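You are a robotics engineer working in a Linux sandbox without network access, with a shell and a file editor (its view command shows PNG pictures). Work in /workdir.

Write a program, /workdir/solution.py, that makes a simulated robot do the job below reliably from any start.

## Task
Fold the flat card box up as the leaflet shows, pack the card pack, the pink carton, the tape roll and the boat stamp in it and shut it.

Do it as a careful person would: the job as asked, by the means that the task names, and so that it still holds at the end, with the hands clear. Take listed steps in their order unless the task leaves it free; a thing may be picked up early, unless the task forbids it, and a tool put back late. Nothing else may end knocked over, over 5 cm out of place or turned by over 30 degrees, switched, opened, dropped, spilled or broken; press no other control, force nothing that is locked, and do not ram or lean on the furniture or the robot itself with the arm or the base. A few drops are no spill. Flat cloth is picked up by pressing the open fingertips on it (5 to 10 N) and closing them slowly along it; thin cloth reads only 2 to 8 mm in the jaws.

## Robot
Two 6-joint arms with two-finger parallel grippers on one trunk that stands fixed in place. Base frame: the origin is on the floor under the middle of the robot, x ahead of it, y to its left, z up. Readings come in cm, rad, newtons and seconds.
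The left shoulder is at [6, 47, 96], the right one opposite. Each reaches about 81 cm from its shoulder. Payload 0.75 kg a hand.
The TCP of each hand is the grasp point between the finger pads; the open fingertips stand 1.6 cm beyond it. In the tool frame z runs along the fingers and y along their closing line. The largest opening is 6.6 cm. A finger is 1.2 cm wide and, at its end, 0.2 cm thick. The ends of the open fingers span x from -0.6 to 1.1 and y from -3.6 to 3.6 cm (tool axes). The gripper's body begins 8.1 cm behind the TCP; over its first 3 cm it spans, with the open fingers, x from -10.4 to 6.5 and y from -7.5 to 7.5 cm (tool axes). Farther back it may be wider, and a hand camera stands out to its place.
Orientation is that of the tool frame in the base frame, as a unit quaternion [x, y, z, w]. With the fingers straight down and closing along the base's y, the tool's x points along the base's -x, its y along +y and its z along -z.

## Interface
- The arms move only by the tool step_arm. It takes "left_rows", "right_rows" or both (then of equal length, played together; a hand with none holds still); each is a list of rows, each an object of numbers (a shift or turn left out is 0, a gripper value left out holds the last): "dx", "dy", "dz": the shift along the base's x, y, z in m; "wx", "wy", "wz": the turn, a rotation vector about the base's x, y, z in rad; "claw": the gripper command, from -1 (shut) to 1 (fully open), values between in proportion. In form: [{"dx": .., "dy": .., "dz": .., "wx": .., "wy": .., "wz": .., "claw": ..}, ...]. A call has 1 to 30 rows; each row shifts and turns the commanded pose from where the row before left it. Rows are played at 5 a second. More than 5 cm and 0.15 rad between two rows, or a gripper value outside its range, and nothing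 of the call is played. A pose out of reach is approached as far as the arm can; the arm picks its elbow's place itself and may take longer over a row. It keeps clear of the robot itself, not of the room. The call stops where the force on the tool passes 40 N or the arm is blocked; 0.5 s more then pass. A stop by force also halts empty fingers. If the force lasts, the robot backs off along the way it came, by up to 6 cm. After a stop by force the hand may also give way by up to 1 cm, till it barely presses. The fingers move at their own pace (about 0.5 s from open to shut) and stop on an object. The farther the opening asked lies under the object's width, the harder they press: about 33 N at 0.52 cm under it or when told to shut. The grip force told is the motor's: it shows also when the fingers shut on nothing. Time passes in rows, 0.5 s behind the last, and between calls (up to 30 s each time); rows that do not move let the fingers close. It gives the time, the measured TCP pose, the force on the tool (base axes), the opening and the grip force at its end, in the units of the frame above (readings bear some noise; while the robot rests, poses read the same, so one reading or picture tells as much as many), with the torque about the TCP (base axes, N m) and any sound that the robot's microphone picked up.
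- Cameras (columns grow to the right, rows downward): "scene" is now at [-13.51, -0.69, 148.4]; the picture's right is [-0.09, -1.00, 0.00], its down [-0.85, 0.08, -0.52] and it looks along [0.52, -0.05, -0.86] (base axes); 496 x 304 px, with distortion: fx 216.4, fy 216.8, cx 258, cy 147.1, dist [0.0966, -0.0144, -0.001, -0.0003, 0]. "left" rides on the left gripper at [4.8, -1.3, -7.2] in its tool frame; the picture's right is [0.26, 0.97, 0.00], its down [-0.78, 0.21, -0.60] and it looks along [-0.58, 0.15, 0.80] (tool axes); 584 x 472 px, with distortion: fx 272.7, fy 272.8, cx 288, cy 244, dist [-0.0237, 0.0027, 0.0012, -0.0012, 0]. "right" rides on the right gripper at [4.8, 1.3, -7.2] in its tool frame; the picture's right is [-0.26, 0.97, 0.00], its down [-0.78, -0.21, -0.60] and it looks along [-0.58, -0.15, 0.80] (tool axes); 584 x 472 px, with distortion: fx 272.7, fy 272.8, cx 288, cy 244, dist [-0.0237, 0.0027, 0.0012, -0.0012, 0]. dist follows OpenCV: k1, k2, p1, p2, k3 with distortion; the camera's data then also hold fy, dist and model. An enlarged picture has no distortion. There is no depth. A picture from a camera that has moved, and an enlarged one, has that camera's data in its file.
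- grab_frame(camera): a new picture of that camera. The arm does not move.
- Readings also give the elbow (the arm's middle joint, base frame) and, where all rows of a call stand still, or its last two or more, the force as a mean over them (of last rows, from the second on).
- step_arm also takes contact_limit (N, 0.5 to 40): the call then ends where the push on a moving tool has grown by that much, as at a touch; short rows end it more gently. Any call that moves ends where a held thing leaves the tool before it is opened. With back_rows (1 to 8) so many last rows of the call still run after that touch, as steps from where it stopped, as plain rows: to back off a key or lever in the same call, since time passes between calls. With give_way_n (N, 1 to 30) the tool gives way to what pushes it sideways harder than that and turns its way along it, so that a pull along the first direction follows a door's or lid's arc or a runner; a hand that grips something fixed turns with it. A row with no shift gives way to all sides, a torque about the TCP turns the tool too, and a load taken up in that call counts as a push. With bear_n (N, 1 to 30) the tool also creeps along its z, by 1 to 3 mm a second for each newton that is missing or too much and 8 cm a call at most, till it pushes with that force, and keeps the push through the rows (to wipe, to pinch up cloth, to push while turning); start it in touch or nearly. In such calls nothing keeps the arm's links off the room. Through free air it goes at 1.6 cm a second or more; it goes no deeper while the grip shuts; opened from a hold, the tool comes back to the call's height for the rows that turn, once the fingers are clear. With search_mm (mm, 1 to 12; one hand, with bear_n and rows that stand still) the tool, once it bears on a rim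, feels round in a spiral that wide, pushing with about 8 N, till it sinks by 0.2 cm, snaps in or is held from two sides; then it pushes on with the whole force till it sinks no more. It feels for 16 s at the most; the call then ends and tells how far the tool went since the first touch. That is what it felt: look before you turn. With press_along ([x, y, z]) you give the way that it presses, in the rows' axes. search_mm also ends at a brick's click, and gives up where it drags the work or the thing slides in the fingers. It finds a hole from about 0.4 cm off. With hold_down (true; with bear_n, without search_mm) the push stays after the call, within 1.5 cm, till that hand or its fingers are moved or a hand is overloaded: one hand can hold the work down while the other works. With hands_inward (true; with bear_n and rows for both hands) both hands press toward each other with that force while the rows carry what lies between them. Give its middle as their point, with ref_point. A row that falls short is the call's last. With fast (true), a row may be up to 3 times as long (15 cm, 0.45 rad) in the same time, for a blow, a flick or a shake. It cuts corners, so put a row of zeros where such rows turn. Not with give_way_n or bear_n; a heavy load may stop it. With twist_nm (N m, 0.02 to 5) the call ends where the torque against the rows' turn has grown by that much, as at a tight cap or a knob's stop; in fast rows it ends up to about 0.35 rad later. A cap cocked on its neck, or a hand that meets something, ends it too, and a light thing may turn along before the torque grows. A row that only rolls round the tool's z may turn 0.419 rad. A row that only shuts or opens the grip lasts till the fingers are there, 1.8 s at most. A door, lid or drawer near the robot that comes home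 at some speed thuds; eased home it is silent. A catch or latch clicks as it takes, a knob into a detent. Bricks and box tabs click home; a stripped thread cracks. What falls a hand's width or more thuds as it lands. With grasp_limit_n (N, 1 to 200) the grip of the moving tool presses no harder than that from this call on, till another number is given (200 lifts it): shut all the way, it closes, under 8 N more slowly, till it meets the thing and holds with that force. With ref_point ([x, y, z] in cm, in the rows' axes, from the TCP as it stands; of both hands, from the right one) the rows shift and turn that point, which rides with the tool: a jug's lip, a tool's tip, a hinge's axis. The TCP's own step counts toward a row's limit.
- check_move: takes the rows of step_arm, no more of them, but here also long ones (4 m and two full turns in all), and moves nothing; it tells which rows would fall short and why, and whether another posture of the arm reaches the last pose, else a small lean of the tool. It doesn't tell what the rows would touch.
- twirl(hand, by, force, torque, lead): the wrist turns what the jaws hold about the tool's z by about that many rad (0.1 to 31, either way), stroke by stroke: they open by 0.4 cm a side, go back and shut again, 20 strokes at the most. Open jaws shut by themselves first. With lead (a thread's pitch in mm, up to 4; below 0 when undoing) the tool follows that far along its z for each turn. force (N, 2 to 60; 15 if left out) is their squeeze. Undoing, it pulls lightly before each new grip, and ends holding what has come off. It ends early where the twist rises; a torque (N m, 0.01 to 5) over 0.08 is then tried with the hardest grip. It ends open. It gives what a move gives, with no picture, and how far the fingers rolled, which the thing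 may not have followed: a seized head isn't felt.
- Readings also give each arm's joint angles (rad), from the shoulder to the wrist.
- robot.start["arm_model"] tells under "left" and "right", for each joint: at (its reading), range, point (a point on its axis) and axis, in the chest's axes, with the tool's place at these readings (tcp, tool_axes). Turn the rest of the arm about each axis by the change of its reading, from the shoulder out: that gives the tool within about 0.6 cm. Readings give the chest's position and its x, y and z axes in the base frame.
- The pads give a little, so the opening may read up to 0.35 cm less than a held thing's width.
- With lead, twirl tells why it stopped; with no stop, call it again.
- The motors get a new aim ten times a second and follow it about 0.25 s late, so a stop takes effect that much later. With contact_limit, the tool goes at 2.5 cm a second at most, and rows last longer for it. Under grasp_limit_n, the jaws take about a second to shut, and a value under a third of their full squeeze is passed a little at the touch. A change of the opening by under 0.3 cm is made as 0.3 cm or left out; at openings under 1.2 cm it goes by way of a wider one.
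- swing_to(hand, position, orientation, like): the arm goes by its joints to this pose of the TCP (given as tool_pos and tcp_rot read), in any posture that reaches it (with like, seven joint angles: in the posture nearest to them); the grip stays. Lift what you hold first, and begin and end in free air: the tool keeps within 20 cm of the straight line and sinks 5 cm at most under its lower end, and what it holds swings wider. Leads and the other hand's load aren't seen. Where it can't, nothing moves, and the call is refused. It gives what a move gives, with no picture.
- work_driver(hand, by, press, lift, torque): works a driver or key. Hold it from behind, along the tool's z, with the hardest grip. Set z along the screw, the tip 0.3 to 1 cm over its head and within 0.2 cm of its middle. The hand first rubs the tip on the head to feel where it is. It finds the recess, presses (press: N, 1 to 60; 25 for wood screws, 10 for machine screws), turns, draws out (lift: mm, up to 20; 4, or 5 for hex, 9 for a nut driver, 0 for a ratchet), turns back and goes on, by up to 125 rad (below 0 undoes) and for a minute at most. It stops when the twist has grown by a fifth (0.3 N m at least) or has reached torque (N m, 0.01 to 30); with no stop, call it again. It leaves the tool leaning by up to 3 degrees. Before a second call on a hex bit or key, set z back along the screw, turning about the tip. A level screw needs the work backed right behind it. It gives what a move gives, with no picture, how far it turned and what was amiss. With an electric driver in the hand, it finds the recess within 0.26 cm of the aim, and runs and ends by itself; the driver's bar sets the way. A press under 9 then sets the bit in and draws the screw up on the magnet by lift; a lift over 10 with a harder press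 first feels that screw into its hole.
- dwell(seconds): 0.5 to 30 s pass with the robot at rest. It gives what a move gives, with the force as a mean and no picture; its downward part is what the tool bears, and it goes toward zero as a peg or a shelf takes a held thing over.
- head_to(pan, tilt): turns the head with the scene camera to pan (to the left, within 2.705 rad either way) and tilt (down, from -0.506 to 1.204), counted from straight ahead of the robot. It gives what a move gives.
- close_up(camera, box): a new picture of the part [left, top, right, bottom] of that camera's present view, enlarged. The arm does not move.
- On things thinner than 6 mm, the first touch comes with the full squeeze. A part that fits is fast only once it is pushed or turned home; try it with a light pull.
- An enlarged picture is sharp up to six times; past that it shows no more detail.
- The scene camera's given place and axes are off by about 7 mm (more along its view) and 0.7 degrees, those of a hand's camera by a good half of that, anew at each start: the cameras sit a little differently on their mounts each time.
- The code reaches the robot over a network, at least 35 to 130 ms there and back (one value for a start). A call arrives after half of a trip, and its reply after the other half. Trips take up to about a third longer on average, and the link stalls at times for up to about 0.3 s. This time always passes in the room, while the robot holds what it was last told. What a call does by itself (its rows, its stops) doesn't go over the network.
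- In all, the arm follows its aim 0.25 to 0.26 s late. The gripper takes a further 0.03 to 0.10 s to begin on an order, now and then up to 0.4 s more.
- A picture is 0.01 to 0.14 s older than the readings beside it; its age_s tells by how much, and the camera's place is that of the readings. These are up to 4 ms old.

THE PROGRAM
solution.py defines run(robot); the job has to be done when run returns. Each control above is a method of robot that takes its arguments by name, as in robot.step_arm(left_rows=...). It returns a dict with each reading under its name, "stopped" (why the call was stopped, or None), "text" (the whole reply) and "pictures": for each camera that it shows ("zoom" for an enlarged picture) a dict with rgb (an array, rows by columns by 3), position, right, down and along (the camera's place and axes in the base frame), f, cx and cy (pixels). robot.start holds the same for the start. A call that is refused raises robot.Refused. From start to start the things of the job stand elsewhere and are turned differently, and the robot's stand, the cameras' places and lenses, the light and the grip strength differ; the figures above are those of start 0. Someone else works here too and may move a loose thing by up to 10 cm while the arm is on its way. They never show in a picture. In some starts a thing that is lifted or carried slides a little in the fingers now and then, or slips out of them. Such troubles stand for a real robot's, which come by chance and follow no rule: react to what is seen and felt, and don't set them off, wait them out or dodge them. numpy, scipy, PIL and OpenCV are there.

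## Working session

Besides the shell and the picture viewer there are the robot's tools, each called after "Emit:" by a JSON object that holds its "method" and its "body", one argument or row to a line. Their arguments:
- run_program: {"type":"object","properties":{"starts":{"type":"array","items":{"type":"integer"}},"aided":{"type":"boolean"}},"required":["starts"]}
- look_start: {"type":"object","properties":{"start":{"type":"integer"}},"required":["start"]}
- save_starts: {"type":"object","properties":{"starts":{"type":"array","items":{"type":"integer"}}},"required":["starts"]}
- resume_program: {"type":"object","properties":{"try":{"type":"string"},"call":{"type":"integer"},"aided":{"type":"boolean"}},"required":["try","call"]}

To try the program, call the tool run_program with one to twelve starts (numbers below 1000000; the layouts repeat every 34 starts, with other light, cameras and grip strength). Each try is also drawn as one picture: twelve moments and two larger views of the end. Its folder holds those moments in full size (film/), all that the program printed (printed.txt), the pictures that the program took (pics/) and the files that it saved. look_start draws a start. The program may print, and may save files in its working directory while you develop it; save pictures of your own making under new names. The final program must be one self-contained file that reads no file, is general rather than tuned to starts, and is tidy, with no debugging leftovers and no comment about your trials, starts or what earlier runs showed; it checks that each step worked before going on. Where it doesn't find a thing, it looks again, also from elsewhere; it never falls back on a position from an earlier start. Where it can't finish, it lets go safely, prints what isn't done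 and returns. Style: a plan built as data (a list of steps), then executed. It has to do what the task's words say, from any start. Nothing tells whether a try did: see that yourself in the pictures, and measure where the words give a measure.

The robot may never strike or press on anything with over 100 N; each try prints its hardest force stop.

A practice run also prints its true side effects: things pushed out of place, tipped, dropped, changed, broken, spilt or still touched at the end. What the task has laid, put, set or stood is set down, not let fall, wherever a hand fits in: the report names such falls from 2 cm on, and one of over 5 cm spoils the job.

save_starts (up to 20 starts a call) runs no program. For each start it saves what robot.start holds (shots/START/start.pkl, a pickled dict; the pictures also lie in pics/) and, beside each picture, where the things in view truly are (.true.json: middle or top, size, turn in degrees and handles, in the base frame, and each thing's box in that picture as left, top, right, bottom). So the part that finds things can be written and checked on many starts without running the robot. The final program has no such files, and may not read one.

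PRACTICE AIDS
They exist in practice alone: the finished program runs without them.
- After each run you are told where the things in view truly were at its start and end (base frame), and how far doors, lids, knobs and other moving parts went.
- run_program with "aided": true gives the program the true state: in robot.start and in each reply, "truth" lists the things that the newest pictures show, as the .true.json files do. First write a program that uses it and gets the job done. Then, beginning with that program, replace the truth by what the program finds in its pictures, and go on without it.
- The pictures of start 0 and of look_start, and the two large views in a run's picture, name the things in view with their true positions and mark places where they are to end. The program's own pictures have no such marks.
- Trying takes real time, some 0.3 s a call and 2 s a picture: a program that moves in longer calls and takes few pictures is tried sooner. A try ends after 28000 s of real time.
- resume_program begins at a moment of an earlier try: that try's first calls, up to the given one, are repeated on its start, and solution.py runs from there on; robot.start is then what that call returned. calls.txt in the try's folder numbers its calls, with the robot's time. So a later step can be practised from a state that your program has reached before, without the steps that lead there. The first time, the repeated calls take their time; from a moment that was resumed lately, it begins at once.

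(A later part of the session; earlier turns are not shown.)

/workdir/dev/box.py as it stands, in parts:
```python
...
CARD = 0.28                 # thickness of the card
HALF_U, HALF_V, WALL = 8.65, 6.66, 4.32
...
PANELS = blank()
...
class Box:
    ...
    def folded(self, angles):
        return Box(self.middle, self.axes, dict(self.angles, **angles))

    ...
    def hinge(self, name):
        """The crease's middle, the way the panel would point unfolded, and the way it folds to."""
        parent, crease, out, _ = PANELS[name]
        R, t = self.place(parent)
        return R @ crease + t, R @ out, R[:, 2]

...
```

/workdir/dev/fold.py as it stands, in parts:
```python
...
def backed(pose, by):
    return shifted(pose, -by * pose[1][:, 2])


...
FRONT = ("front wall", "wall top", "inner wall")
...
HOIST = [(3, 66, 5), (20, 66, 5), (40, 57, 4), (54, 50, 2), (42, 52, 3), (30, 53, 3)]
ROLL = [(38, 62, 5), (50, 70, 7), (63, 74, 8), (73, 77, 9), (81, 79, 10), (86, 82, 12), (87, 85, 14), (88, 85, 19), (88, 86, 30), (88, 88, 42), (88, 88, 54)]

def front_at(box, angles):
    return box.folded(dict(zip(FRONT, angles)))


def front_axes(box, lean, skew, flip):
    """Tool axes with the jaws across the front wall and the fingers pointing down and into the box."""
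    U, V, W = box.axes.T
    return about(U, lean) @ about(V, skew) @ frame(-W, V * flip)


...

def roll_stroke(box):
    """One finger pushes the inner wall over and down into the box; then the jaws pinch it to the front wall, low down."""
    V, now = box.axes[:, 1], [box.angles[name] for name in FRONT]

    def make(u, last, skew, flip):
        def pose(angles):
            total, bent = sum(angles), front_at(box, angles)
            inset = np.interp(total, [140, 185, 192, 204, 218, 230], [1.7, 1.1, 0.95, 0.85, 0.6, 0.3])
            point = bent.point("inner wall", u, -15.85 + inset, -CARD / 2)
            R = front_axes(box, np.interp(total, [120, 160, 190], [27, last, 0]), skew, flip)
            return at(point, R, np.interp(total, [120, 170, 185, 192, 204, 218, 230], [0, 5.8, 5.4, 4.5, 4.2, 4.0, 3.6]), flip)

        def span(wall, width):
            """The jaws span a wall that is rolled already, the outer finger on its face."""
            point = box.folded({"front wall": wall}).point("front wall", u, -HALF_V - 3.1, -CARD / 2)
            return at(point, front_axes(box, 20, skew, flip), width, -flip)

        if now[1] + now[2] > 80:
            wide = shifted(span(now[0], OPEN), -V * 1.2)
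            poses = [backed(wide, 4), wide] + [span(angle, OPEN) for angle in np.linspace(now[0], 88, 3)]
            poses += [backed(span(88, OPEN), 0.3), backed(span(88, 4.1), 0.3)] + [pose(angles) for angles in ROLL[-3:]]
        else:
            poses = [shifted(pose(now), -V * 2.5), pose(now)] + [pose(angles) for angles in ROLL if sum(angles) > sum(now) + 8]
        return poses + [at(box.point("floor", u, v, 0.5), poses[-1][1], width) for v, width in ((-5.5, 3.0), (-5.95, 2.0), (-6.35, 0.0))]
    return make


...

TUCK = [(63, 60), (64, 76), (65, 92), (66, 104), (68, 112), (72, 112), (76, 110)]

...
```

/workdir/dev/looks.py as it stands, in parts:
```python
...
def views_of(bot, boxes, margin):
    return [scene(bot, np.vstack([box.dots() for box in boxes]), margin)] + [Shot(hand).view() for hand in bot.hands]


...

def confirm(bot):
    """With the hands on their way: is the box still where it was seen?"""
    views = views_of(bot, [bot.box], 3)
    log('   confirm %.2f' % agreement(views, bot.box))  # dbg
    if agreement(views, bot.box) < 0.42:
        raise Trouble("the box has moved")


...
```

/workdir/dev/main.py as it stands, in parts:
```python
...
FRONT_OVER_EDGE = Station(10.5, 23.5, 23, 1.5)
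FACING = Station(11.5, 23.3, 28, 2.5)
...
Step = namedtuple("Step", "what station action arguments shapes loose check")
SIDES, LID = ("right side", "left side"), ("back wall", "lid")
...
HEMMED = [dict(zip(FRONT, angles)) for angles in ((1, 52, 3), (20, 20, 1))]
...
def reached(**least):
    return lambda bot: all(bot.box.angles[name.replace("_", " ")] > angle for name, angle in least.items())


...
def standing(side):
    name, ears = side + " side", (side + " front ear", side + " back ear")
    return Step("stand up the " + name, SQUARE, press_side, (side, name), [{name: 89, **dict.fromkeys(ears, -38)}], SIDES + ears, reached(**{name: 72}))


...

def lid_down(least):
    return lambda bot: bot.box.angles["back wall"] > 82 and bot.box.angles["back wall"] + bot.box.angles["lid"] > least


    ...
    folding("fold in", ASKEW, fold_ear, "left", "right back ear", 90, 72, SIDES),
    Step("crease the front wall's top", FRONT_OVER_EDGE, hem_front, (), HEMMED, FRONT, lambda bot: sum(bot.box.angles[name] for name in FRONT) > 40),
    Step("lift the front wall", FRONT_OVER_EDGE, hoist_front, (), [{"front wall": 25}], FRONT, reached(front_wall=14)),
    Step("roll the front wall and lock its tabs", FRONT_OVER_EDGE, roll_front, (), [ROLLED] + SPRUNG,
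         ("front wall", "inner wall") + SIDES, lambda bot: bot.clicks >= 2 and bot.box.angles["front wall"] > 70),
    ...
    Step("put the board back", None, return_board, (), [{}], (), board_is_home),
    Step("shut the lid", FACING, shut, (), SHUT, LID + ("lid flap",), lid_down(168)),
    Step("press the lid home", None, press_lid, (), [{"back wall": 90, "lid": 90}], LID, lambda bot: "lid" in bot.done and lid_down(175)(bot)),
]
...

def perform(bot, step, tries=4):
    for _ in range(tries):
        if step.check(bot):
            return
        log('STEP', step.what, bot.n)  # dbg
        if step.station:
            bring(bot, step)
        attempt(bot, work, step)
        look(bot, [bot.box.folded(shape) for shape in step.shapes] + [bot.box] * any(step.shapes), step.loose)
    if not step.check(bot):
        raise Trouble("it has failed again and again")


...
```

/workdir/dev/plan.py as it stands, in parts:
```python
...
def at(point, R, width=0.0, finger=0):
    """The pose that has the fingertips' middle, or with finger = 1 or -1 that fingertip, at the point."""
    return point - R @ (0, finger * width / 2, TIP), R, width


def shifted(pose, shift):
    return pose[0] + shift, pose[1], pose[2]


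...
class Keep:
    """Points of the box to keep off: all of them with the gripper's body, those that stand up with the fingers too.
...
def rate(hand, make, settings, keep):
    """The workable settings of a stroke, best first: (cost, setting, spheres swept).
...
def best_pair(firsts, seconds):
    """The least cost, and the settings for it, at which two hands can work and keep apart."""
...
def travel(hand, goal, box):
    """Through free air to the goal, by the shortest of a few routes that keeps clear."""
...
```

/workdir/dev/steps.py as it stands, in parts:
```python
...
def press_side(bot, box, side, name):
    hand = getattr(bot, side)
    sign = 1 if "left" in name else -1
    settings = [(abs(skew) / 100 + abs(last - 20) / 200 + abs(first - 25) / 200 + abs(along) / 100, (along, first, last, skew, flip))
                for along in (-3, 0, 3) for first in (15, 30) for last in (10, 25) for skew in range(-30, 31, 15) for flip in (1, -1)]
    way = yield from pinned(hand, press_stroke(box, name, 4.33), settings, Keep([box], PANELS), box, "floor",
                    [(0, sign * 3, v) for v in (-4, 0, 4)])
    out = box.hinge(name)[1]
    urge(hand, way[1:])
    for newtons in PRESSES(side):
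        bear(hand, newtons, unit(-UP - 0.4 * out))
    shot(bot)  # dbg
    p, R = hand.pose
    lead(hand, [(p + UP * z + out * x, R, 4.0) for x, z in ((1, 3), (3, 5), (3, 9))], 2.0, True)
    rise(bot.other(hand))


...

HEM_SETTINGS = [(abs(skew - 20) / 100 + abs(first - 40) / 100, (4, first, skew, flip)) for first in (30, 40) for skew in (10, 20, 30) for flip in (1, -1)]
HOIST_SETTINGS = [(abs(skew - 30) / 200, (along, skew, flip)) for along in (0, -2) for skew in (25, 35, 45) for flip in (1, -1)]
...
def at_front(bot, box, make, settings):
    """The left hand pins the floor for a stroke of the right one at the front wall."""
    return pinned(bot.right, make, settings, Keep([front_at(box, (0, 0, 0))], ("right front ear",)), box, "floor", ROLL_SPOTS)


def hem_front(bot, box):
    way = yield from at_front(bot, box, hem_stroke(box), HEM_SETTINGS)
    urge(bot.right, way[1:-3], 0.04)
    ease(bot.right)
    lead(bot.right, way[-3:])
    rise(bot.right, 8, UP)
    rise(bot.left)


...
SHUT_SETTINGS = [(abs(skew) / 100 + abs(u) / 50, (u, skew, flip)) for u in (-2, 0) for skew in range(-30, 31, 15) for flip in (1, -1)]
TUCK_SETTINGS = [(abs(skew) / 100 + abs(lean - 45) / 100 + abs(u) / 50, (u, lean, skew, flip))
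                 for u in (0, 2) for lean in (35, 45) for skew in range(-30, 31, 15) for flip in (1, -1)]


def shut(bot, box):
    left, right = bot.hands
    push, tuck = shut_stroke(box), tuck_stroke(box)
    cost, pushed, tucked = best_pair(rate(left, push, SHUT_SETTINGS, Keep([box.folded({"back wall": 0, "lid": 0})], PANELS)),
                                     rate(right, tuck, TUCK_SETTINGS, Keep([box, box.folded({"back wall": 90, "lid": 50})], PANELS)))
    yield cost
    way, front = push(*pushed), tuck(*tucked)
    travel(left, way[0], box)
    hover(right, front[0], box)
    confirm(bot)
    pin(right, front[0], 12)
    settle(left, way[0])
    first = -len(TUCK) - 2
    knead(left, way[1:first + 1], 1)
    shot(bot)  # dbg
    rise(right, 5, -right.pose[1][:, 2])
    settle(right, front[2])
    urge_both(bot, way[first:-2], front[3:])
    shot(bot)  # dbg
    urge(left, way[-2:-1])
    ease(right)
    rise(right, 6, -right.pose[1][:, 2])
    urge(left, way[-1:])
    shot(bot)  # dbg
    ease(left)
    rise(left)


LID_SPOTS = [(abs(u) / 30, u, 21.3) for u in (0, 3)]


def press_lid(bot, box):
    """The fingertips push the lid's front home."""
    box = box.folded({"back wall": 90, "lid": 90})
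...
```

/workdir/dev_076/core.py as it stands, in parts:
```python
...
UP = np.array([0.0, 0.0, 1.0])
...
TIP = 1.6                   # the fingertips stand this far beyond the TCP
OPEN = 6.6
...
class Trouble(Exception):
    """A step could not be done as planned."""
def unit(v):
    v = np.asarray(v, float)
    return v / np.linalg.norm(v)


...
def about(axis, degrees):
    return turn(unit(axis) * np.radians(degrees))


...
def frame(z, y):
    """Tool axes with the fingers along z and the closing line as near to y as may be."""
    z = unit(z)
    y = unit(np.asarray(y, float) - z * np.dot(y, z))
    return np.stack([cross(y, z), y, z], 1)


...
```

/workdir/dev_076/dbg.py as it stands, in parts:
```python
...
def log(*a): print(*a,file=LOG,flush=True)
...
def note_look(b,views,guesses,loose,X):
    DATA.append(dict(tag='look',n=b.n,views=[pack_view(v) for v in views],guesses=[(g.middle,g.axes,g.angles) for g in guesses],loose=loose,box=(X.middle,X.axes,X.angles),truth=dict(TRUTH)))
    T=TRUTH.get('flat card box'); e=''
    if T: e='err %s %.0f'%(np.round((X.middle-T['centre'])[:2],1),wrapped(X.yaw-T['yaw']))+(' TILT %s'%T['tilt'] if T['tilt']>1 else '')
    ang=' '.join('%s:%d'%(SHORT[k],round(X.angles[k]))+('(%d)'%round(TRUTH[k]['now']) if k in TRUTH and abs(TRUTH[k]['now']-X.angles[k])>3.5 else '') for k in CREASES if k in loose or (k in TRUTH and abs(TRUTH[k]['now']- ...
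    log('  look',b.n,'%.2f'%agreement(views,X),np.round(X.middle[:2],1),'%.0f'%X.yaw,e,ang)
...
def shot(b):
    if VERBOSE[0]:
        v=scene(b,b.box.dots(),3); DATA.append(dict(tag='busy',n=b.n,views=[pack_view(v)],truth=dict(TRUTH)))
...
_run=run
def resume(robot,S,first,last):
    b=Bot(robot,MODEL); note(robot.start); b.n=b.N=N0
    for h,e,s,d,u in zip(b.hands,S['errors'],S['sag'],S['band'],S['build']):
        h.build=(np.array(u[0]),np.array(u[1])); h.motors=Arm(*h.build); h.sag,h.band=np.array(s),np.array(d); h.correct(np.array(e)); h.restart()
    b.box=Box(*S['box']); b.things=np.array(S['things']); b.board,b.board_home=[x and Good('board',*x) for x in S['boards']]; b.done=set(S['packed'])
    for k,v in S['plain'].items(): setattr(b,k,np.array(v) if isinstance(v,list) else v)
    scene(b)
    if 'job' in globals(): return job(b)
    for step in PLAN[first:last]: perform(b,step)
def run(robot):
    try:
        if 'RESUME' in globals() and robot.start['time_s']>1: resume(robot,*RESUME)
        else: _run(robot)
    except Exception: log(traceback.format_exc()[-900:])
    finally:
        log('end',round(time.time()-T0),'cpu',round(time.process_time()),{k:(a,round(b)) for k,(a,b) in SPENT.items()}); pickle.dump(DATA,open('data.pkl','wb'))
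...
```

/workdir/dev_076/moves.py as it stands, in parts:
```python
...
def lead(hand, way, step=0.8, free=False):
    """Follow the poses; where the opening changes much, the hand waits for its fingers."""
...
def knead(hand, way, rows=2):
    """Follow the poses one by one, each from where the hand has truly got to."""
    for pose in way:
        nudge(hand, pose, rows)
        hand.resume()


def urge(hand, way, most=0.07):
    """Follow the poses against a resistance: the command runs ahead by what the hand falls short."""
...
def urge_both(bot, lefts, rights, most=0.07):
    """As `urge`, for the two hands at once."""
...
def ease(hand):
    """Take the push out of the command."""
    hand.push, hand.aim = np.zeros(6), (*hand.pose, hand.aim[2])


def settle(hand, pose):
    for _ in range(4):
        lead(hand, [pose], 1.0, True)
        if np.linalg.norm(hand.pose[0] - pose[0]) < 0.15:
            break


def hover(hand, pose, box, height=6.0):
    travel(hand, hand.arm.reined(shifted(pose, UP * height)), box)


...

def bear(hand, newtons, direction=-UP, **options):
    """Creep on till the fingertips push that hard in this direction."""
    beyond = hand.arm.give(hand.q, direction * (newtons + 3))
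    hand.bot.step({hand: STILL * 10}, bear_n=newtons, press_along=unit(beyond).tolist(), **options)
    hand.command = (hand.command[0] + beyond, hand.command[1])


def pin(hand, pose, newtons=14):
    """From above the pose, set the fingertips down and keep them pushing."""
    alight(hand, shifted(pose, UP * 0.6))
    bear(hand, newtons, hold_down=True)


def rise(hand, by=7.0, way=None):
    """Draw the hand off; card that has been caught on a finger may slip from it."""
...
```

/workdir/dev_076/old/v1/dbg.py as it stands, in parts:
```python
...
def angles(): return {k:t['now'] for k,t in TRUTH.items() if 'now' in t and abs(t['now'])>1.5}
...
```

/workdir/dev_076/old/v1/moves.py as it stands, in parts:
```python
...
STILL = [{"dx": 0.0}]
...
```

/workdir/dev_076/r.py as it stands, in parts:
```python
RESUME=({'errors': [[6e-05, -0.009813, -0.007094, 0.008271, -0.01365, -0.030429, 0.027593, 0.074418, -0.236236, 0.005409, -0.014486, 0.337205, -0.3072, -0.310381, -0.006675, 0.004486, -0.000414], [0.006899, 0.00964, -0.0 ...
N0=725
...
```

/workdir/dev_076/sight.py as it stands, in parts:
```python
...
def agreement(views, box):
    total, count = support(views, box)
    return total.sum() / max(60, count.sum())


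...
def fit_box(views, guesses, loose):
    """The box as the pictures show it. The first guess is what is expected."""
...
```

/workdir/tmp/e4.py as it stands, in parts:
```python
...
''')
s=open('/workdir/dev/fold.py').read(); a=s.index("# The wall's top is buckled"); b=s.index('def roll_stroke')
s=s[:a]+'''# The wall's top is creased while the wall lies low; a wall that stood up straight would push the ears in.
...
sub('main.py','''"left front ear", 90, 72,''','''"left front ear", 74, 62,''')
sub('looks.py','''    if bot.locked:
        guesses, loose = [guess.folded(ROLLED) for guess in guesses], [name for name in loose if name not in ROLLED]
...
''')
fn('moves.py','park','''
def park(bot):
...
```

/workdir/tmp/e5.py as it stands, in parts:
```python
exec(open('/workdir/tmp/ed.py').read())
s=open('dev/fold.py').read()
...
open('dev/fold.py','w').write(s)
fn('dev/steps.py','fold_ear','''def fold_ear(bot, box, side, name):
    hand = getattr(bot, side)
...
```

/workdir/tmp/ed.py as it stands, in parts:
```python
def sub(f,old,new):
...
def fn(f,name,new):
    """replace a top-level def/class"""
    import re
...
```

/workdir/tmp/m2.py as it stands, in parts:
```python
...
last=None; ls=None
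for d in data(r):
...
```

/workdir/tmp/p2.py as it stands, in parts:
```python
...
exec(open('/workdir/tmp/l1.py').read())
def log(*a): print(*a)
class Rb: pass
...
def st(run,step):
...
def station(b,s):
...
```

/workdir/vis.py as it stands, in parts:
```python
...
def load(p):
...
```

View /workdir/tmp/a.png

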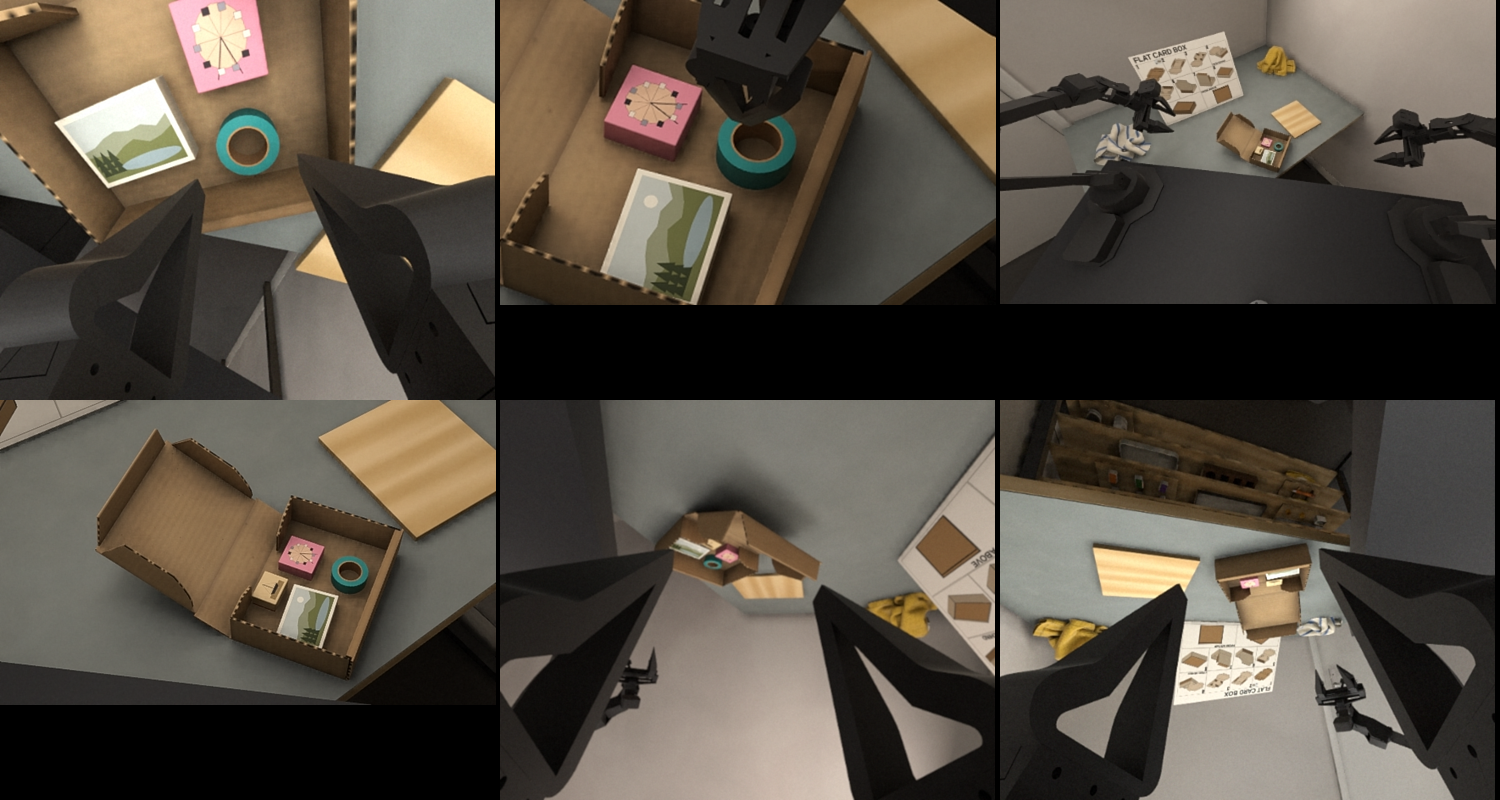

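```bash
cd /workdir; cat > tmp/e1.py <<'E'
exec(open('/workdir/tmp/ed.py').read())
sub('steps.py',"""    for newtons in PRESSES(side):
        bear(hand, newtons, unit(-UP - 0.4 * out))
""","""    bear(hand, 27, unit(-UP - 0.4 * out), PRESSES(side))
""")
sub('moves.py',"def bear(hand, newtons, direction=-UP, **options):","def bear(hand, newtons, direction=-UP, rows=10, **options):")
sub('moves.py',"{hand: STILL * 10}, bear_n","{hand: STILL * rows}, bear_n")
sub('main.py',"[{name: 89, **dict.fromkeys(ears, -38)}], SIDES + ears, reached(**{name: 72})","[{name: 86, **dict.fromkeys(ears, -36)}], SIDES + ears, reached(**{name: 76})")
# stand the front wall
sub('fold.py',"ROLL = [(38, 62, 5), (50, 70, 7), (63, 74, 8), (73, 77, 9), (81, 79, 10), (86, 82, 12), (87, 85, 14), (88, 85, 19),",
 "STAND = [(30, 56, 2), (42, 58, 2), (54, 60, 2), (66, 62, 3), (77, 63, 3), (86, 64, 3), (68, 56, 2), (46, 50, 1)]\nROLL = [(56, 62, 2), (65, 70, 3), (74, 76, 5), (82, 80, 7), (86, 83, 10), (87, 85, 14), (88, 85, 19),")
sub('fold.py',"def roll_stroke(box):",'''def stand_stroke(box):
    """The shut fingers push the front wall upright by the foot of the inner wall, and let it spring back."""
    now = [box.angles[name] for name in FRONT]

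    def make(u, first, skew, flip):
        def pose(angles):
            lean = np.interp(angles[0], [30, 80], [first, 25])
            return at(front_at(box, angles).point("inner wall", u, -12.5, -CARD / 2), front_axes(box, lean, skew, flip))
        poses, off = [pose(now)] + [pose(angles) for angles in STAND if angles[0] > min(now[0] + 4, 45)], -2.5 * box.axes[:, 1]
        return [shifted(poses[0], off)] + poses + [shifted(poses[-1], off / 2)]
    return make


def roll_stroke(box):''')
fn('steps.py','hem_front','''
def push_front(bot, box, stroke):
    way = yield from at_front(bot, box, stroke(box), PUSH_SETTINGS)
    urge(bot.right, way[1:-3], 0.04)
    ease(bot.right)
    lead(bot.right, way[-3:])
    rise(bot.right, 8, UP)
    rise(bot.left)
''')
sub('steps.py',"HEM_SETTINGS = [","PUSH_SETTINGS = [")
sub('main.py',"FRONT_OVER_EDGE, hem_front, (), HEMMED","FRONT_OVER_EDGE, push_front, (hem_stroke,), HEMMED")
sub('main.py',"""    Step("roll the front wall and""","""    Step("stand up the front wall", FRONT_OVER_EDGE, push_front, (stand_stroke,), [{"front wall": 44}], FRONT, reached(front_wall=33)),
    Step("roll the front wall and""")
sub('main.py',"def perform(bot, step, tries=4):","def perform(bot, step, tries=6):")
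# shut
s=open('/workdir/dev/fold.py').read(); s=s[:s.index("TUCK = [")]
s+='''def tuck_stages(box):
    """Angles of the lid and its flap, and the gap to the finger above the lid, from the lid half shut on."""
    lid = box.angles["back wall"] + box.angles["lid"] - 90 if box.angles["back wall"] > 70 else 61
    stages = [(lid, 0, 2), (lid, 76, 1.6), (lid + 1, 92, 1.1), (lid + 2, 104, 0.5)] + [(angle, 112, 0) for angle in np.linspace(lid + 4, 77, 4)]
    return [(lid, max(flap, box.angles["lid flap"]), gap) for lid, flap, gap in stages]


def shut_stroke(box):
    """The shut fingers push the lid up and over. Then the jaws open: one finger stays on the lid, one backs the back wall."""
    U, V, W = box.axes.T
    back, lid = box.angles["back wall"], box.angles["lid"]

    def make(u, skew, flip):
        def axes(lean):
            return about(U, -lean) @ frame(-W, V * flip) @ about((0, 1, 0), skew)

        def push(back, lid, off=0.0):
            total = back + lid
            bent, v = box.folded({"back wall": back, "lid": lid}), 10.98 + np.interp(total, [70, 110], [10.3, 7.5])
            point = bent.point("lid", u, v, -np.interp(total, [45, 75], [1.3, 0.2]) - off)
            return at(point, axes(np.interp(total, [110, 150], [50, 15])))

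        def straddle(lid, behind=CARD / 2, below=0.9, width=5.9):
            slope = np.radians(90 - lid)
            lean = slope + np.arcsin((CARD / 2 - behind * np.sin(slope) + below * np.cos(slope)) / width)
            return at(box.point("floor", u, HALF_V + behind, WALL - below), axes(np.degrees(lean)), width, flip)

        totals = [total for total in range(50, 151, 10) if total > min(back + lid + 4, 140)]
        backs = np.interp(totals, [min(back + lid, 114), 115, 130], [back, 80, 90])
        first = push(back, lid, 1.2)
        return [backed(first, 6), first] + [push(b, total - b) for b, total in zip(backs, totals)] + \\
               [straddle(62, 1.5, -1.5, 6.3), straddle(62, 1.3, 0.7, OPEN), straddle(62)] + \\
               [straddle(lid - 2 * (gap == 0)) for lid, _, gap in tuck_stages(box)] + [straddle(81), straddle(87)]
    return make


def tuck_stroke(box):
    """The fingertips first bear on the front wall's top. Then one bends the flap in while the other takes the lid down."""
    def make(u, lean, skew, flip):
        def pose(lid, flap, gap, off=0.0):
            bent, R = box.folded({"back wall": 90, "lid": lid, "lid flap": flap}), front_axes(box, lean + lid - 60, skew, flip)
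            point, (corner, _, inward) = bent.point("lid flap", u, 25.35, -CARD / 2 - off), bent.hinge("lid flap")
            return at(point, R, ((point - corner) @ inward + CARD / 2 + gap) / (-flip * R[:, 1] @ inward), -flip)
        hold, stages = at(box.point("floor", u, -5.95, WALL + CARD / 2), front_axes(box, 45, skew, flip), 1.2, flip), tuck_stages(box)
        return [hold, backed(hold, 6), pose(*stages[0][:2], 3.5, 1.5)] + [pose(*stage) for stage in stages]
    return make
'''
open('/workdir/dev/fold.py','w').write(s)
sub('steps.py',"""TUCK_SETTINGS = [(abs(skew) / 100 + abs(lean - 45) / 100 + abs(u) / 50, (u, lean, skew, flip))
                 for u in (0, 2) for lean in (35, 45)""","""TUCK_SETTINGS = [(abs(skew) / 100 + abs(lean - 26) / 100 + abs(u) / 50, (u, lean, skew, flip))
                 for u in (0, 2) for lean in (26, 33)""")
fn('steps.py','shut','''
def shut(bot, box):
    """The left hand brings the lid half over and backs it; the right one holds the box meanwhile, and then tucks the flap in."""
    left, right = bot.hands
    push, tuck, half = shut_stroke(box), tuck_stroke(box), box.folded({"back wall": 90, "lid": 60})
    cost, pushed, tucked = best_pair(rate(left, push, SHUT_SETTINGS, Keep([box.folded({"back wall": 0, "lid": 0})], PANELS)),
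                                     rate(right, tuck, TUCK_SETTINGS, Keep([box, half], PANELS)))
    yield cost
    way, front = push(*pushed), tuck(*tucked)
    last = -len(tuck_stages(box)) - 2
    travel(left, way[0], box)
    hover(right, front[0], box)
    confirm(bot)
    pin(right, front[0], 12)
    settle(left, way[0])
    knead(left, way[1:last - 3], 1)
    urge(left, way[last - 3:last], 0.03)
    rise(right, 6, -right.pose[1][:, 2])
    half = glance(bot, half, LID + ("lid flap",))
    if half.angles["back wall"] < 75 or half.angles["lid"] < 45:
        raise Trouble("the lid hasn't come over")
    way, front = shut_stroke(half)(*pushed)[last:], tuck_stroke(half)(*tucked)
    settle(right, front[2])
    urge_both(bot, way[:-2], front[3:])
    shot(bot)  # dbg
    urge(left, way[-2:-1])
    ease(right)
    rise(right, 6, -right.pose[1][:, 2])
    urge(left, way[-1:])
    shot(bot)  # dbg
    ease(left)
    rise(left)
''')
sub('looks.py',"def confirm(bot):",'''def glance(bot, guess, loose):
    """The box as it shows past the hands that are at work on it."""
    views = views_of(bot, [guess], 3)
    box = fit_box(views, [guess], loose)
    note_look(bot, views, [guess], loose, box)  # dbg
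    if agreement(views, box) < 0.42 or np.linalg.norm(box.middle - guess.middle) > 2:
        raise Trouble("the box has moved")
    return box


def confirm(bot):''')
sub('main.py',"""def lid_down(least):
    return lambda bot: bot.box.angles["back wall"] > 82 and bot.box.angles["back wall"] + bot.box.angles["lid"] > least
""","""def lid_down(bot, short):
    back, lid = (bot.box.angles[name] for name in LID)
    return back > 86 - short / 2 and back + lid > 180 - short
""")
sub('main.py',"lid_down(168))","lambda bot: lid_down(bot, 20))")
sub('main.py',"lid_down(175)(bot))","lid_down(bot, 6))")
E
python3 tmp/e1.py
cat > tmp/rs.py <<'E'
# usage: rs.py step last first run [run...]  -> writes dev/r.py with the states saved before that step (index in that run), prints the call numbers
import sys,pickle,glob,numpy as np
np.set_printoptions(threshold=10**7,legacy='1.25')
def plain(x):
    if isinstance(x,np.ndarray): return np.round(x,6).tolist()
    if isinstance(x,dict): return {a:plain(b) for a,b in x.items()}
    if isinstance(x,(list,tuple)): return [plain(a) for a in x]
    if isinstance(x,np.generic): return x.item()
    return x
k,first,last=map(int,sys.argv[1:4]); out={}
for r in sys.argv[4:]:
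    r='/workdir/runs/'+r; D=pickle.load(open(r+'/data.pkl','rb'))
    d=[d for d in D if d['tag']=='state' and d['step']==k][0]
    t=[float(l.split()[1]) for l in open(r+'/calls.txt') if l.split()[0]==str(d['n'])][0]
    out[t]=(plain(d['state']),first,last,d['n']); print(r,'call',d['n'],t)
open('/workdir/dev/r.py','w').write('\nRESUME=%r\n'%out)
E
python3 - <<'E'
exec(open('/workdir/tmp/ed.py').read())
sub('dbg.py',"def resume(robot,S,first,last):","def resume(robot,S,first,last,N0):")
sub('dbg.py',"resume(robot,*RESUME)","resume(robot,*RESUME[min(RESUME,key=lambda t:abs(t-robot.start['time_s']))])")
E
cat > dev/v.py <<'E'
KEY=[0]
def PRESSES(side):
    v=[15,20][(KEY[0]+(side=='left')*1)%2]; log('   variant',side,v); return v
_run2=run
def run(robot):
    KEY[0]=int(abs(robot.start['left_tool_pos'][0])*100+abs(robot.start['right_tool_pos'][1])*100+0.5)
    _run2(robot)
E
python3 tmp/rs.py 23 24 26 078_start0 078_start3 078_start5 078_start16 078_start9; ./bx.sh v r; cat tmp/t4.py
```

```text
/workdir/runs/078_start0 call 1140 2169.5
/workdir/runs/078_start3 call 1039 2040.5
/workdir/runs/078_start5 call 1014 1931.1
/workdir/runs/078_start16 call 1132 2179.4
/workdir/runs/078_start9 call 1088 2075.4
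exec(open('/workdir/tmp/p2.py').read())
b=st(sys.argv[1],0); b.box=b.box.folded({'back wall':3})
for step in PLAN:
    if step.station:
        t=time.time(); box,c=best_stand(b,step); n=station(b,step.station); b.box=box; effort(b,step,box)
        print('%-38s %.1fs'%(step.what,time.time()-t),box.middle[:2],round(box.yaw),'(nominal)' if np.allclose(n.middle,box.middle) and abs(n.yaw-box.yaw)<1 else 'MOVED','%.1f'%leeway(b,box),'%.2f'%c,*CHOSE)
    b.box=b.box.folded(step.shapes[0])
```

```bash
cd /workdir; sed -i 's/^def log(\*a): print(\*a)/def log(*a): print(*a)\ndef PRESSES(s): return 15/' tmp/p2.py; python3 tmp/t4.py 078_start3 2>&1 | cut -c1-200; cat > tmp/t8.py <<'E'
exec(open('/workdir/tmp/p2.py').read())
b=st('078_start3',23); box=station(b,FACING); print(box.angles)
G=lambda p:(p-box.middle)@box.axes
for name,way in (('L',shut_stroke(box)(0,0,1)),('R',tuck_stroke(box)(0,26,15,1))):
    for p,R,w in way:
        print(name,[np.round(G(p+R@(0,s*w/2,TIP))[1:],1) for s in (-1,1)],'w%.1f'%w,'lean %.0f'%np.degrees(np.arctan2(R[:,2]@box.axes[:,1],-R[2,2])))
E
python3 tmp/t8.py
```

```text
lift the right side                    0.4s [29.56  2.69] -52 (nominal) 3.8 0.02 [0.   0.02 0.02] ((0, 1), (-6, 4, 0, 0, 135))
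lift the left side                     0.5s [32.88  5.3 ] -50 (nominal) 5.5 0.30 [0.2  0.1  0.01] ((-20, 1), (-10.4, 4, 15, 45, 180))
stand up the right side                0.7s [36.42  6.72] -55 (nominal) 3.1 0.18 [0.08 0.1  0.  ] ((3, 30, 25, 0, -1), (-3, 4, 15, 90, 135))
stand up the left side                 0.8s [36.42  6.72] -55 (nominal) 2.9 0.34 [0.24 0.1  0.  ] ((0, 15, 25, 15, 1), (3, -4, 15, 270, 45))
fold in the right front ear            0.8s [36.42  6.72] -55 (nominal) 2.7 0.06 [0.01 0.05 0.  ] ((0, 0, 1), (-5, 10, 0, 0, 135))
fold in the left back ear              0.7s [36.42  6.72] -55 (nominal) 2.7 0.38 [0.33 0.05 0.  ] ((20, 0, -1), (5, -10, 0, 0, 0))
fold in the left front ear             3.1s [38.89 12.02] 41 MOVED 1.8 0.47 [0.42 0.05 0.  ] ((0, 0, 1), (5, 10, 0, 0, 45))
fold in the right back ear             0.9s [37.48 10.61] 41 (nominal) 1.6 0.15 [0.   0.15 0.  ] ((0, 0, -1), (-5, -10, 15, 225, 0))
crease the front wall's top            0.4s [34.65  1.41] -22 (nominal) 3.8 0.09 [0.   0.07 0.11] ((4, 40, 20, 1), (-3, 0, 0, 0, 270))
lift the front wall                    0.5s [34.65  1.41] -22 (nominal) 3.8 0.30 [0.12 0.18 0.  ] ((-2, 35, 1), (-3, 0, 15, 135, 180))
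stand up the front wall                0.4s [34.65  1.41] -22 (nominal) 3.8 0.10 [0.   0.1  0.02] ((4, 40, 20, 1), (0, 0, 15, 90, 135))
roll the front wall and lock its tabs  0.5s [34.65  1.41] -22 (nominal) 3.8 0.27 [0.   0.27 0.  ] ((4, 0, 20, 1), (0, 2, 30, 90, 180))
raise the back wall                    0.4s [35.21  2.26] -17 (nominal) 3.3 0.38 [0.32 0.06 0.  ] ((30, 1), (-3, 0, -1))
bend the left lid wing                 1.2s [35.21  2.26] -17 (nominal) 3.3 0.40 [0.3 0.1 0. ] ((1.7, -75, -1, 20), (-3, 2, 15, 225, 45))
bend the right lid wing                1.1s [35.21  2.26] -17 (nominal) 3.3 0.50 [0.4 0.1 0. ] ((-1.7, 75, -1, 20), (-3, 2, 15, 225, 0))
crease the left lid wing               1.2s [35.21  2.26] -17 (nominal) 3.3 0.26 [0.16 0.1  0.  ] ((1.7, -70, 1, 3.2, 0), (-3, 2, 15, 225, 0))
crease the right lid wing              1.1s [35.21  2.26] -17 (nominal) 3.3 0.26 [0.16 0.1  0.  ] ((-1.7, 70, -1, 3.2, 0), (-3, 2, 15, 225, 0))
bend the lid flap                      1.9s [35.21  2.26] -17 (nominal) 3.3 0.54 [0.26 0.22 0.26] ((3, 0, -1, -20), (-3, -2, 15, 225, 0))
draw the board with the goods nearer   0.0s [35.21  2.26] -17 (nominal) 3.3 0.00 [0.26 0.22 0.26] ((3, 0, -1, -20), (-3, -2, 15, 225, 0))
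pack the card pack                     0.0s [35.21  2.26] -17 (nominal) 3.3 0.00 [0.26 0.22 0.26] ((3, 0, -1, -20), (-3, -2, 15, 225, 0))
pack the pink carton                   0.0s [35.21  2.26] -17 (nominal) 3.3 0.00 [0.26 0.22 0.26] ((3, 0, -1, -20), (-3, -2, 15, 225, 0))
pack the tape roll                     0.0s [35.21  2.26] -17 (nominal) 3.3 0.00 [0.26 0.22 0.26] ((3, 0, -1, -20), (-3, -2, 15, 225, 0))
pack the boat stamp                    0.0s [35.21  2.26] -17 (nominal) 3.3 0.00 [0.26 0.22 0.26] ((3, 0, -1, -20), (-3, -2, 15, 225, 0))
shut the lid                           2.0s [35.21  2.26] -27 MOVED 4.3 0.46 [0.19 0.27 0.  ] ((-2, -15, 1), (2, 33, 15, 1))
{'front wall': np.float64(89.0), 'wall top': np.float64(84.0), 'inner wall': np.float64(96.0), 'back wall': np.float64(22.49083645865398), 'lid': np.float64(5.90995306378599), 'lid flap': np.float64(61.2806836863145), 'right side': np.float64(89.0), 'right front ear': np.float64(89.5), 'right back ear': np.float64(96.73484034842829), 'right lid wing': np.float64(97.78808233722789), 'left side': np.float64(89.0), 'left front ear': np.float64(89.5), 'left back ear': np.float64(92.41300955416844), 'left lid wing': np.float64(99.55250426546563)}
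L [array([25.5,  8.2]), array([25.5,  8.2])] w0.0 lean -50
L [array([20.9,  4.4]), array([20.9,  4.4])] w0.0 lean -50
L [array([17.6,  9.8]), array([17.6,  9.8])] w0.0 lean -50
L [array([15.6, 11.5]), array([15.6, 11.5])] w0.0 lean -50
L [array([13.3, 12.9]), array([13.3, 12.9])] w0.0 lean -50
L [array([10.9, 13. ]), array([10.9, 13. ])] w0.0 lean -50
L [array([ 8.8, 12.8]), array([ 8.8, 12.8])] w0.0 lean -50
L [array([ 6.9, 12.2]), array([ 6.9, 12.2])] w0.0 lean -50
L [array([ 5.3, 11.3]), array([ 5.3, 11.3])] w0.0 lean -50
L [array([ 3.6, 10.9]), array([ 3.6, 10.9])] w0.0 lean -41
L [array([ 2. , 10.2]), array([ 2. , 10.2])] w0.0 lean -32
L [array([1. , 9.3]), array([1. , 9.3])] w0.0 lean -24
L [array([0.3, 8.2]), array([0.3, 8.2])] w0.0 lean -15
L [array([2., 7.]), array([8.2, 5.8])] w6.3 lean -11
L [array([2.2, 6.8]), array([8. , 3.6])] w6.6 lean -29
L [array([2.1, 6.9]), array([6.8, 3.4])] w5.9 lean -36
L [array([2.1, 7. ]), array([6.8, 3.4])] w5.9 lean -37
L [array([2.1, 7. ]), array([6.8, 3.4])] w5.9 lean -37
L [array([2.1, 6.9]), array([6.8, 3.4])] w5.9 lean -36
L [array([2. , 6.9]), array([6.8, 3.4])] w5.9 lean -36
L [array([2. , 6.9]), array([6.8, 3.4])] w5.9 lean -36
L [array([1.8, 6.5]), array([6.8, 3.4])] w5.9 lean -32
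L [array([1.6, 6.2]), array([6.8, 3.4])] w5.9 lean -28
L [array([1.4, 5.9]), array([6.8, 3.4])] w5.9 lean -24
L [array([1.2, 5.3]), array([6.8, 3.4])] w5.9 lean -19
L [array([1.1, 4.8]), array([6.8, 3.4])] w5.9 lean -13
R [array([-6.8,  3.6]), array([-5.9,  4.5])] w1.2 lean 45
R [array([-10.9,   7.7]), array([-10. ,   8.6])] w1.2 lean 45
R [array([-6.7, 10.5]), array([-1.7, 13.1])] w5.7 lean 27
R [array([-5.9,  9.3]), array([-1.7, 11.4])] w4.7 lean 27
R [array([-5.6,  8.8]), array([-1.6, 10.9])] w4.5 lean 27
R [array([-5.2,  8.3]), array([-1.7, 10.1])] w4.0 lean 28
R [array([-4.9,  7.9]), array([-2. ,  9.5])] w3.3 lean 29
R [array([-4.7,  7.4]), array([-2.5,  8.7])] w2.6 lean 31
R [array([-4.9,  6.6]), array([-2.8,  8.1])] w2.6 lean 35
R [array([-5. ,  5.8]), array([-3. ,  7.4])] w2.6 lean 39
R [array([-5.1,  5. ]), array([-3.2,  6.7])] w2.6 lean 43
```

Emit:
{"method": "resume_program", "body": {
  "try": "078_start0",
  "call": 1140,
  "aided": true
}}

```text
start 0: the program ran to its end; ended at 2332 s after 106 calls; force stops 0; side effects: none; picture: runs/080_start0/film.png
truly, at the start (base frame, cm): flat card box middle [35.0, 12.6, 74.1], turned -33.0 degrees; card pack middle [58.3, -3.3, 75.7], turned -46.0 degrees; flat card box inside top [35.1, 12.7, 74.3], turned -33.0 degrees; pink carton middle [64.1, -10.2, 75.7], turned -57.0 degrees; tape roll middle [50.7, -9.1, 75.7], turned 130.0 degrees; boat stamp middle [56.2, -15.6, 75.7], turned -40.0 degrees; flat card box back wall middle [39.7, 20.0, 74.1], turned to -0.0 degrees (shut 90.0, open 0.0); flat card box right side middle [44.1, 6.7, 74.1], turned to 0.0 degrees (shut 90.0, open 0.0); flat card box right back ear middle [48.8, 14.1, 74.1], turned to 0.0 degrees (shut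 90.0, open 0.0); flat card box front wall middle [30.2, 5.1, 74.1], turned to -0.0 degrees (shut 90.0, open 0.0); flat card box lid middle [44.2, 27.0, 74.1], turned to -0.0 degrees (shut 90.0, open 0.0); flat card box left side middle [25.9, 18.4, 74.1], turned to 0.0 degrees (shut 90.0, open 0.0); flat card box left back ear middle [30.6, 25.8, 74.1], turned to 0.0 degrees (shut 90.0, open 0.0); flat card box right front ear middle [39.2, -0.9, 74.1], turned to -0.0 degrees (shut 90.0, open 0.0); flat card box right lid wing middle [52.6, 22.0, 74.1], turned to 0.0 degrees (shut 90.0, open 0.0); flat card box wall top middle [28.9, 3.0, 74.1], turned to -0.0 degrees (shut 90.0, open 0.0)
truly, at the end (base frame, cm): flat card box middle [32.5, -10.3, 74.1], turned -4.0 degrees; card pack middle [28.7, -9.7, 75.1], turned 0.0 degrees; flat card box inside top [32.5, -10.1, 74.3], turned -4.0 degrees; pink carton middle [36.1, -7.0, 75.1], turned -5.0 degrees; tape roll middle [35.7, -12.9, 75.1], turned 136.0 degrees; boat stamp middle [30.6, -5.3, 75.1], turned -2.0 degrees; flat card box wall top middle [32.0, -16.6, 78.5], turned to 83.4 degrees (shut 90.0, open 0.0); flat card box front wall middle [32.0, -17.0, 76.3], turned to 89.3 degrees (shut 90.0, open 0.0); flat card box inner wall middle [32.0, -16.2, 76.4], turned to 95.5 degrees (shut 90.0, open 0.0); flat card box left side middle [23.9, -9.6, 76.3], turned to 90.5 degrees (shut 90.0, open 0.0); flat card box right side middle [41.1, -11.0, 76.3], turned to 89.9 degrees (shut 90.0, open 0.0); flat card box lid flap middle [33.3, 0.1, 90.5], turned to 54.9 degrees (shut 90.0, open 0.0); flat card box left lid wing middle [25.2, -0.6, 83.8], turned to 95.7 degrees (shut 90.0, open 0.0); striped hand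 towel middle [29.0, 66.1, 75.7], its own corners [[32.5, 55.5, 74.3], [21.1, 64.1, 74.1], [29.4, 71.5, 79.1], [36.8, 68.2, 74.1]], 36% lying open; flat card box left back ear middle [26.8, -3.5, 76.3], turned to 89.4 degrees (shut 90.0, open 0.0); flat card box right lid wing middle [41.3, -1.8, 83.8], turned to 94.6 degrees (shut 90.0, open 0.0)
truly, parts that move: flat card box back wall turns from 90 (shut) to 0 (open) degrees: -0 at the start, -6.7 to 90.6 on the way, 45 at the end; flat card box right side turns from 90 (shut) to 0 (open) degrees: 0 at the start, 0 to 161.8 on the way, 89.9 at the end; flat card box right back ear turns from 90 (shut) to 0 (open) degrees: 0 at the start, -78.9 to 172.1 on the way, 89.9 at the end; flat card box front wall turns from 90 (shut) to 0 (open) degrees: -0 at the start, -3.4 to 90.6 on the way, 89.3 at the end; flat card box lid turns from 90 (shut) to 0 (open) degrees: -0 at the start, -14.7 to 72.1 on the way, 36 at the end; flat card box left side turns from 90 (shut) to 0 (open) degrees: 0 at the start, -0.1 to 161.7 on the way, 90.5 at the end; flat card box left back ear turns from 90 (shut) to 0 (open) degrees: 0 at the start, -78.8 to 172 on the way, 89.4 at the end; flat card box right front ear turns from 90 (shut) to 0 (open) degrees: -0 at the start, -78.9 to 94.5 on the way, 89.5 at the end
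```

```bash
cd /workdir; cat runs/080_start0/log.txt | cut -c1-160;  N="back wall,lid,lid flap"; python3 tmp/m2.py 080_start0 1140 1200 0 "$N" | awk 'NR<7 || NR>13'
```

```text
STEP shut the lid 1141
  bring [34.63  2.  ] -27 cost 0.49
   carry right 0.15 3 3
   confirm 0.66
  look 1156 0.69 [34.3  1.9] -25 err [-0.3  0.1] 0 
   cost 0.52 [0.26 0.26 0.  ] ((-2, -15, 1), (2, 33, 15, 1))
   confirm 0.66
  look 1195 0.62 [33.3  0.6] -13 err [-0.4  0.2] 1 bw:89 lid:47 flap:55(60)
  look 1237 0.62 [ 32.1 -10.3] -4 err [-0.4 -0. ] -0 bw:43 lid:37 flap:59(55)
  look 1241 0.33 [53.9 -9.5] 47 err [21.4  0.8] 51 bw:102(45) lid:79(36) flap:36(55)
  look 1245 0.34 [53.9 -9.5] 47 err [21.4  0.8] 51 bw:102(45) lid:78(36) flap:37(55)
                                      ~~~~~~^^^^^^^^^^^^^^^^^^^^^^^^^^^^^^^^^^^^^^^^^^^^^^^^^^^^^^^^^^^^^^^^^^^^^^
  File "solution.py", line 2384, in resume
    for step in PLAN[first:last]: perform(b,step)
                                  ~~~~~~~^^^^^^^^
  File "solution.py", line 2374, in perform
    DATA.append(dict(tag='state',n=b.n,step=PLAN.index(step),state=state(b))); _perform(b,step,*a)
                                                                               ~~~~~~~~^^^^^^^^^^^
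  File "solution.py", line 2310, in perform
    look(bot, [bot.box.folded(shape) for shape in step.shapes] + [bot.box] * any(step.shapes), step.loose)
    ~~~~^^^^^^^^^^^^^^^^^^^^^^^^^^^^^^^^^^^^^^^^^^^^^^^^^^^^^^^^^^^^^^^^^^^^^^^^^^^^^^^^^^^^^^^^^^^^^^^^^^
  File "solution.py", line 1697, in look
    raise Trouble("the box is not to be made out")
<run_path>.Trouble: the box is not to be made out

end 2077 cpu 32 {'grab_frame': (19, 23), 'step_arm': (80, 123), 'close_up': (7, 4)}
1142 r -13.3,-23.7,22.7 w3.0 F0,-5,-1 | 0.0 0 0 | 32 -0 60 
1143 r -8.9,-0.6,11.7 w3.0 F0,0,2 | 0.0 0 0 | 32 -0 60 
1147 r -8.8,-0.9,8.0 w3.0 F0,-3,1 | 0.0 0 0 | 32 -0 60 
1148 r -8.8,-1.0,6.0 w3.0 F0,0,3 | 0.0 0 0 | 32 -0 60 
1149 r -8.5,-0.9,1.7 w0.2 F0,2,6 | -0.0 0 1 | 32 -0 60 
1150 r -8.1,1.7,6.8 w2.0 F0,2,-4 | -0.3 -16 0 | 32 -0 60 
1165 r 1.2,-6.3,4.9 w1.1 F0,0,0 | 0.3 -15 0 | 32 -0 60 
1166 r 1.1,-7.1,4.1 w1.1 F2,6,-6 | 0.3 -15 0 | 32 -0 60 
1167 r 0.9,-6.8,4.6 w1.1 F0,0,-5 | 0.3 -15 0 | 32 -0 60 
1168 r 0.5,-8.2,2.2 w1.1 F0,2,3 | 0.3 -15 0 | 32 -0 60 
1169 l -4.3,24.6,9.2 w0.0 F7,3,-4 | 0.3 -15 0 | 32 -0 60 
1170 l -4.5,24.5,9.2 w0.0 F7,2,-5 | 0.3 -15 0 | 32 -0 60 
1171 l -2.8,20.4,5.4 w0.0 F-6,0,3 | 0.3 -15 0 | 32 -0 60 
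1172 l -2.6,17.3,9.7 w0.0 F7,2,-5 | 0.3 -14 0 | 46 1 60 
1173 l -2.6,15.3,11.6 w0.0 F6,1,-5 | 0.3 -14 0 | 55 2 60 
1174 l -2.8,13.9,12.8 w0.0 F7,0,-5 | -0.7 -13 0 | 60 3 60 
1175 l -2.9,12.3,12.9 w0.0 F2,1,-4 | -1.4 -13 0 | 66 4 60 
1176 l -3.0,10.2,12.6 w0.0 F-7,1,1 | -1.4 -12 0 | 73 4 60 
1177 l -2.4,8.3,12.3 w0.0 F-7,2,2 | -1.4 -12 1 | 80 5 60 
1178 l -2.8,6.8,11.5 w0.0 F1,0,2 | -1.5 -12 0 | 88 6 60 
1179 l -2.9,5.5,10.4 w0.0 F0,1,-4 | -1.6 -11 0 | 91 13 60 
1180 l -2.9,4.1,9.9 w0.0 F-4,4,0 | -1.6 -11 1 | 91 24 60 
1181 l -3.0,3.1,8.4 w0.0 F-5,5,3 | -1.6 -10 0 | 91 43 60 
1182 l -2.9,2.7,7.9 w0.0 F-6,5,2 | -1.6 -10 0 | 91 50 60 
1183 l -3.1,6.3,6.7 w6.3 F8,-3,0 | -1.7 -6 0 | 91 50 60 
1184 l -2.9,6.8,6.7 w6.3 F-4,1,0 | -1.7 -6 0 | 91 47 60 
1185 l -2.8,6.9,6.8 w6.3 F-7,4,2 | -1.7 -6 0 | 91 45 60 
1186 l -2.4,5.1,5.4 w6.5 F0,0,4 | -1.8 -4 0 | 91 57 60 
1187 l -2.3,5.2,5.4 w6.5 F2,0,0 | -1.8 -4 0 | 91 57 60 
1188 l -2.4,5.4,5.3 w6.5 F3,-1,-4 | -1.8 -4 0 | 91 56 60 
1189 l -1.5,4.5,7.3 w5.9 F2,0,2 | -1.7 -5 0 | 90 43 60 
1190 l -1.3,4.6,7.1 w5.9 F1,1,4 | -1.7 -5 0 | 90 44 60 
1191 l -1.2,4.8,6.7 w5.9 F0,0,2 | -1.7 -5 0 | 91 45 60 
1192 r 2.5,-11.3,4.6 w1.1 F1,5,-6 | -1.7 -5 0 | 91 45 60 
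1196 r -2.4,6.6,15.4 w5.0 F-3,-9,0 | -9.8 2 0 | 54 23 61 
1197 r -0.6,6.3,14.7 w5.0 F-3,-10,0 | -9.8 2 0 | 54 23 60 
1198 r -0.7,6.2,14.6 w5.0 F4,11,-1 | -9.8 2 0 | 54 23 60 
1199 r -0.9,6.3,14.7 w5.0 F3,11,-1 | -9.8 2 0 | 54 23 60 
1200 l -4.5,13.3,7.9 w5.9 F1,0,3 r -1.9,8.3,13.2 w4.2 F0,-2,1 | -11.9 4 0 | 50 24 55 
```

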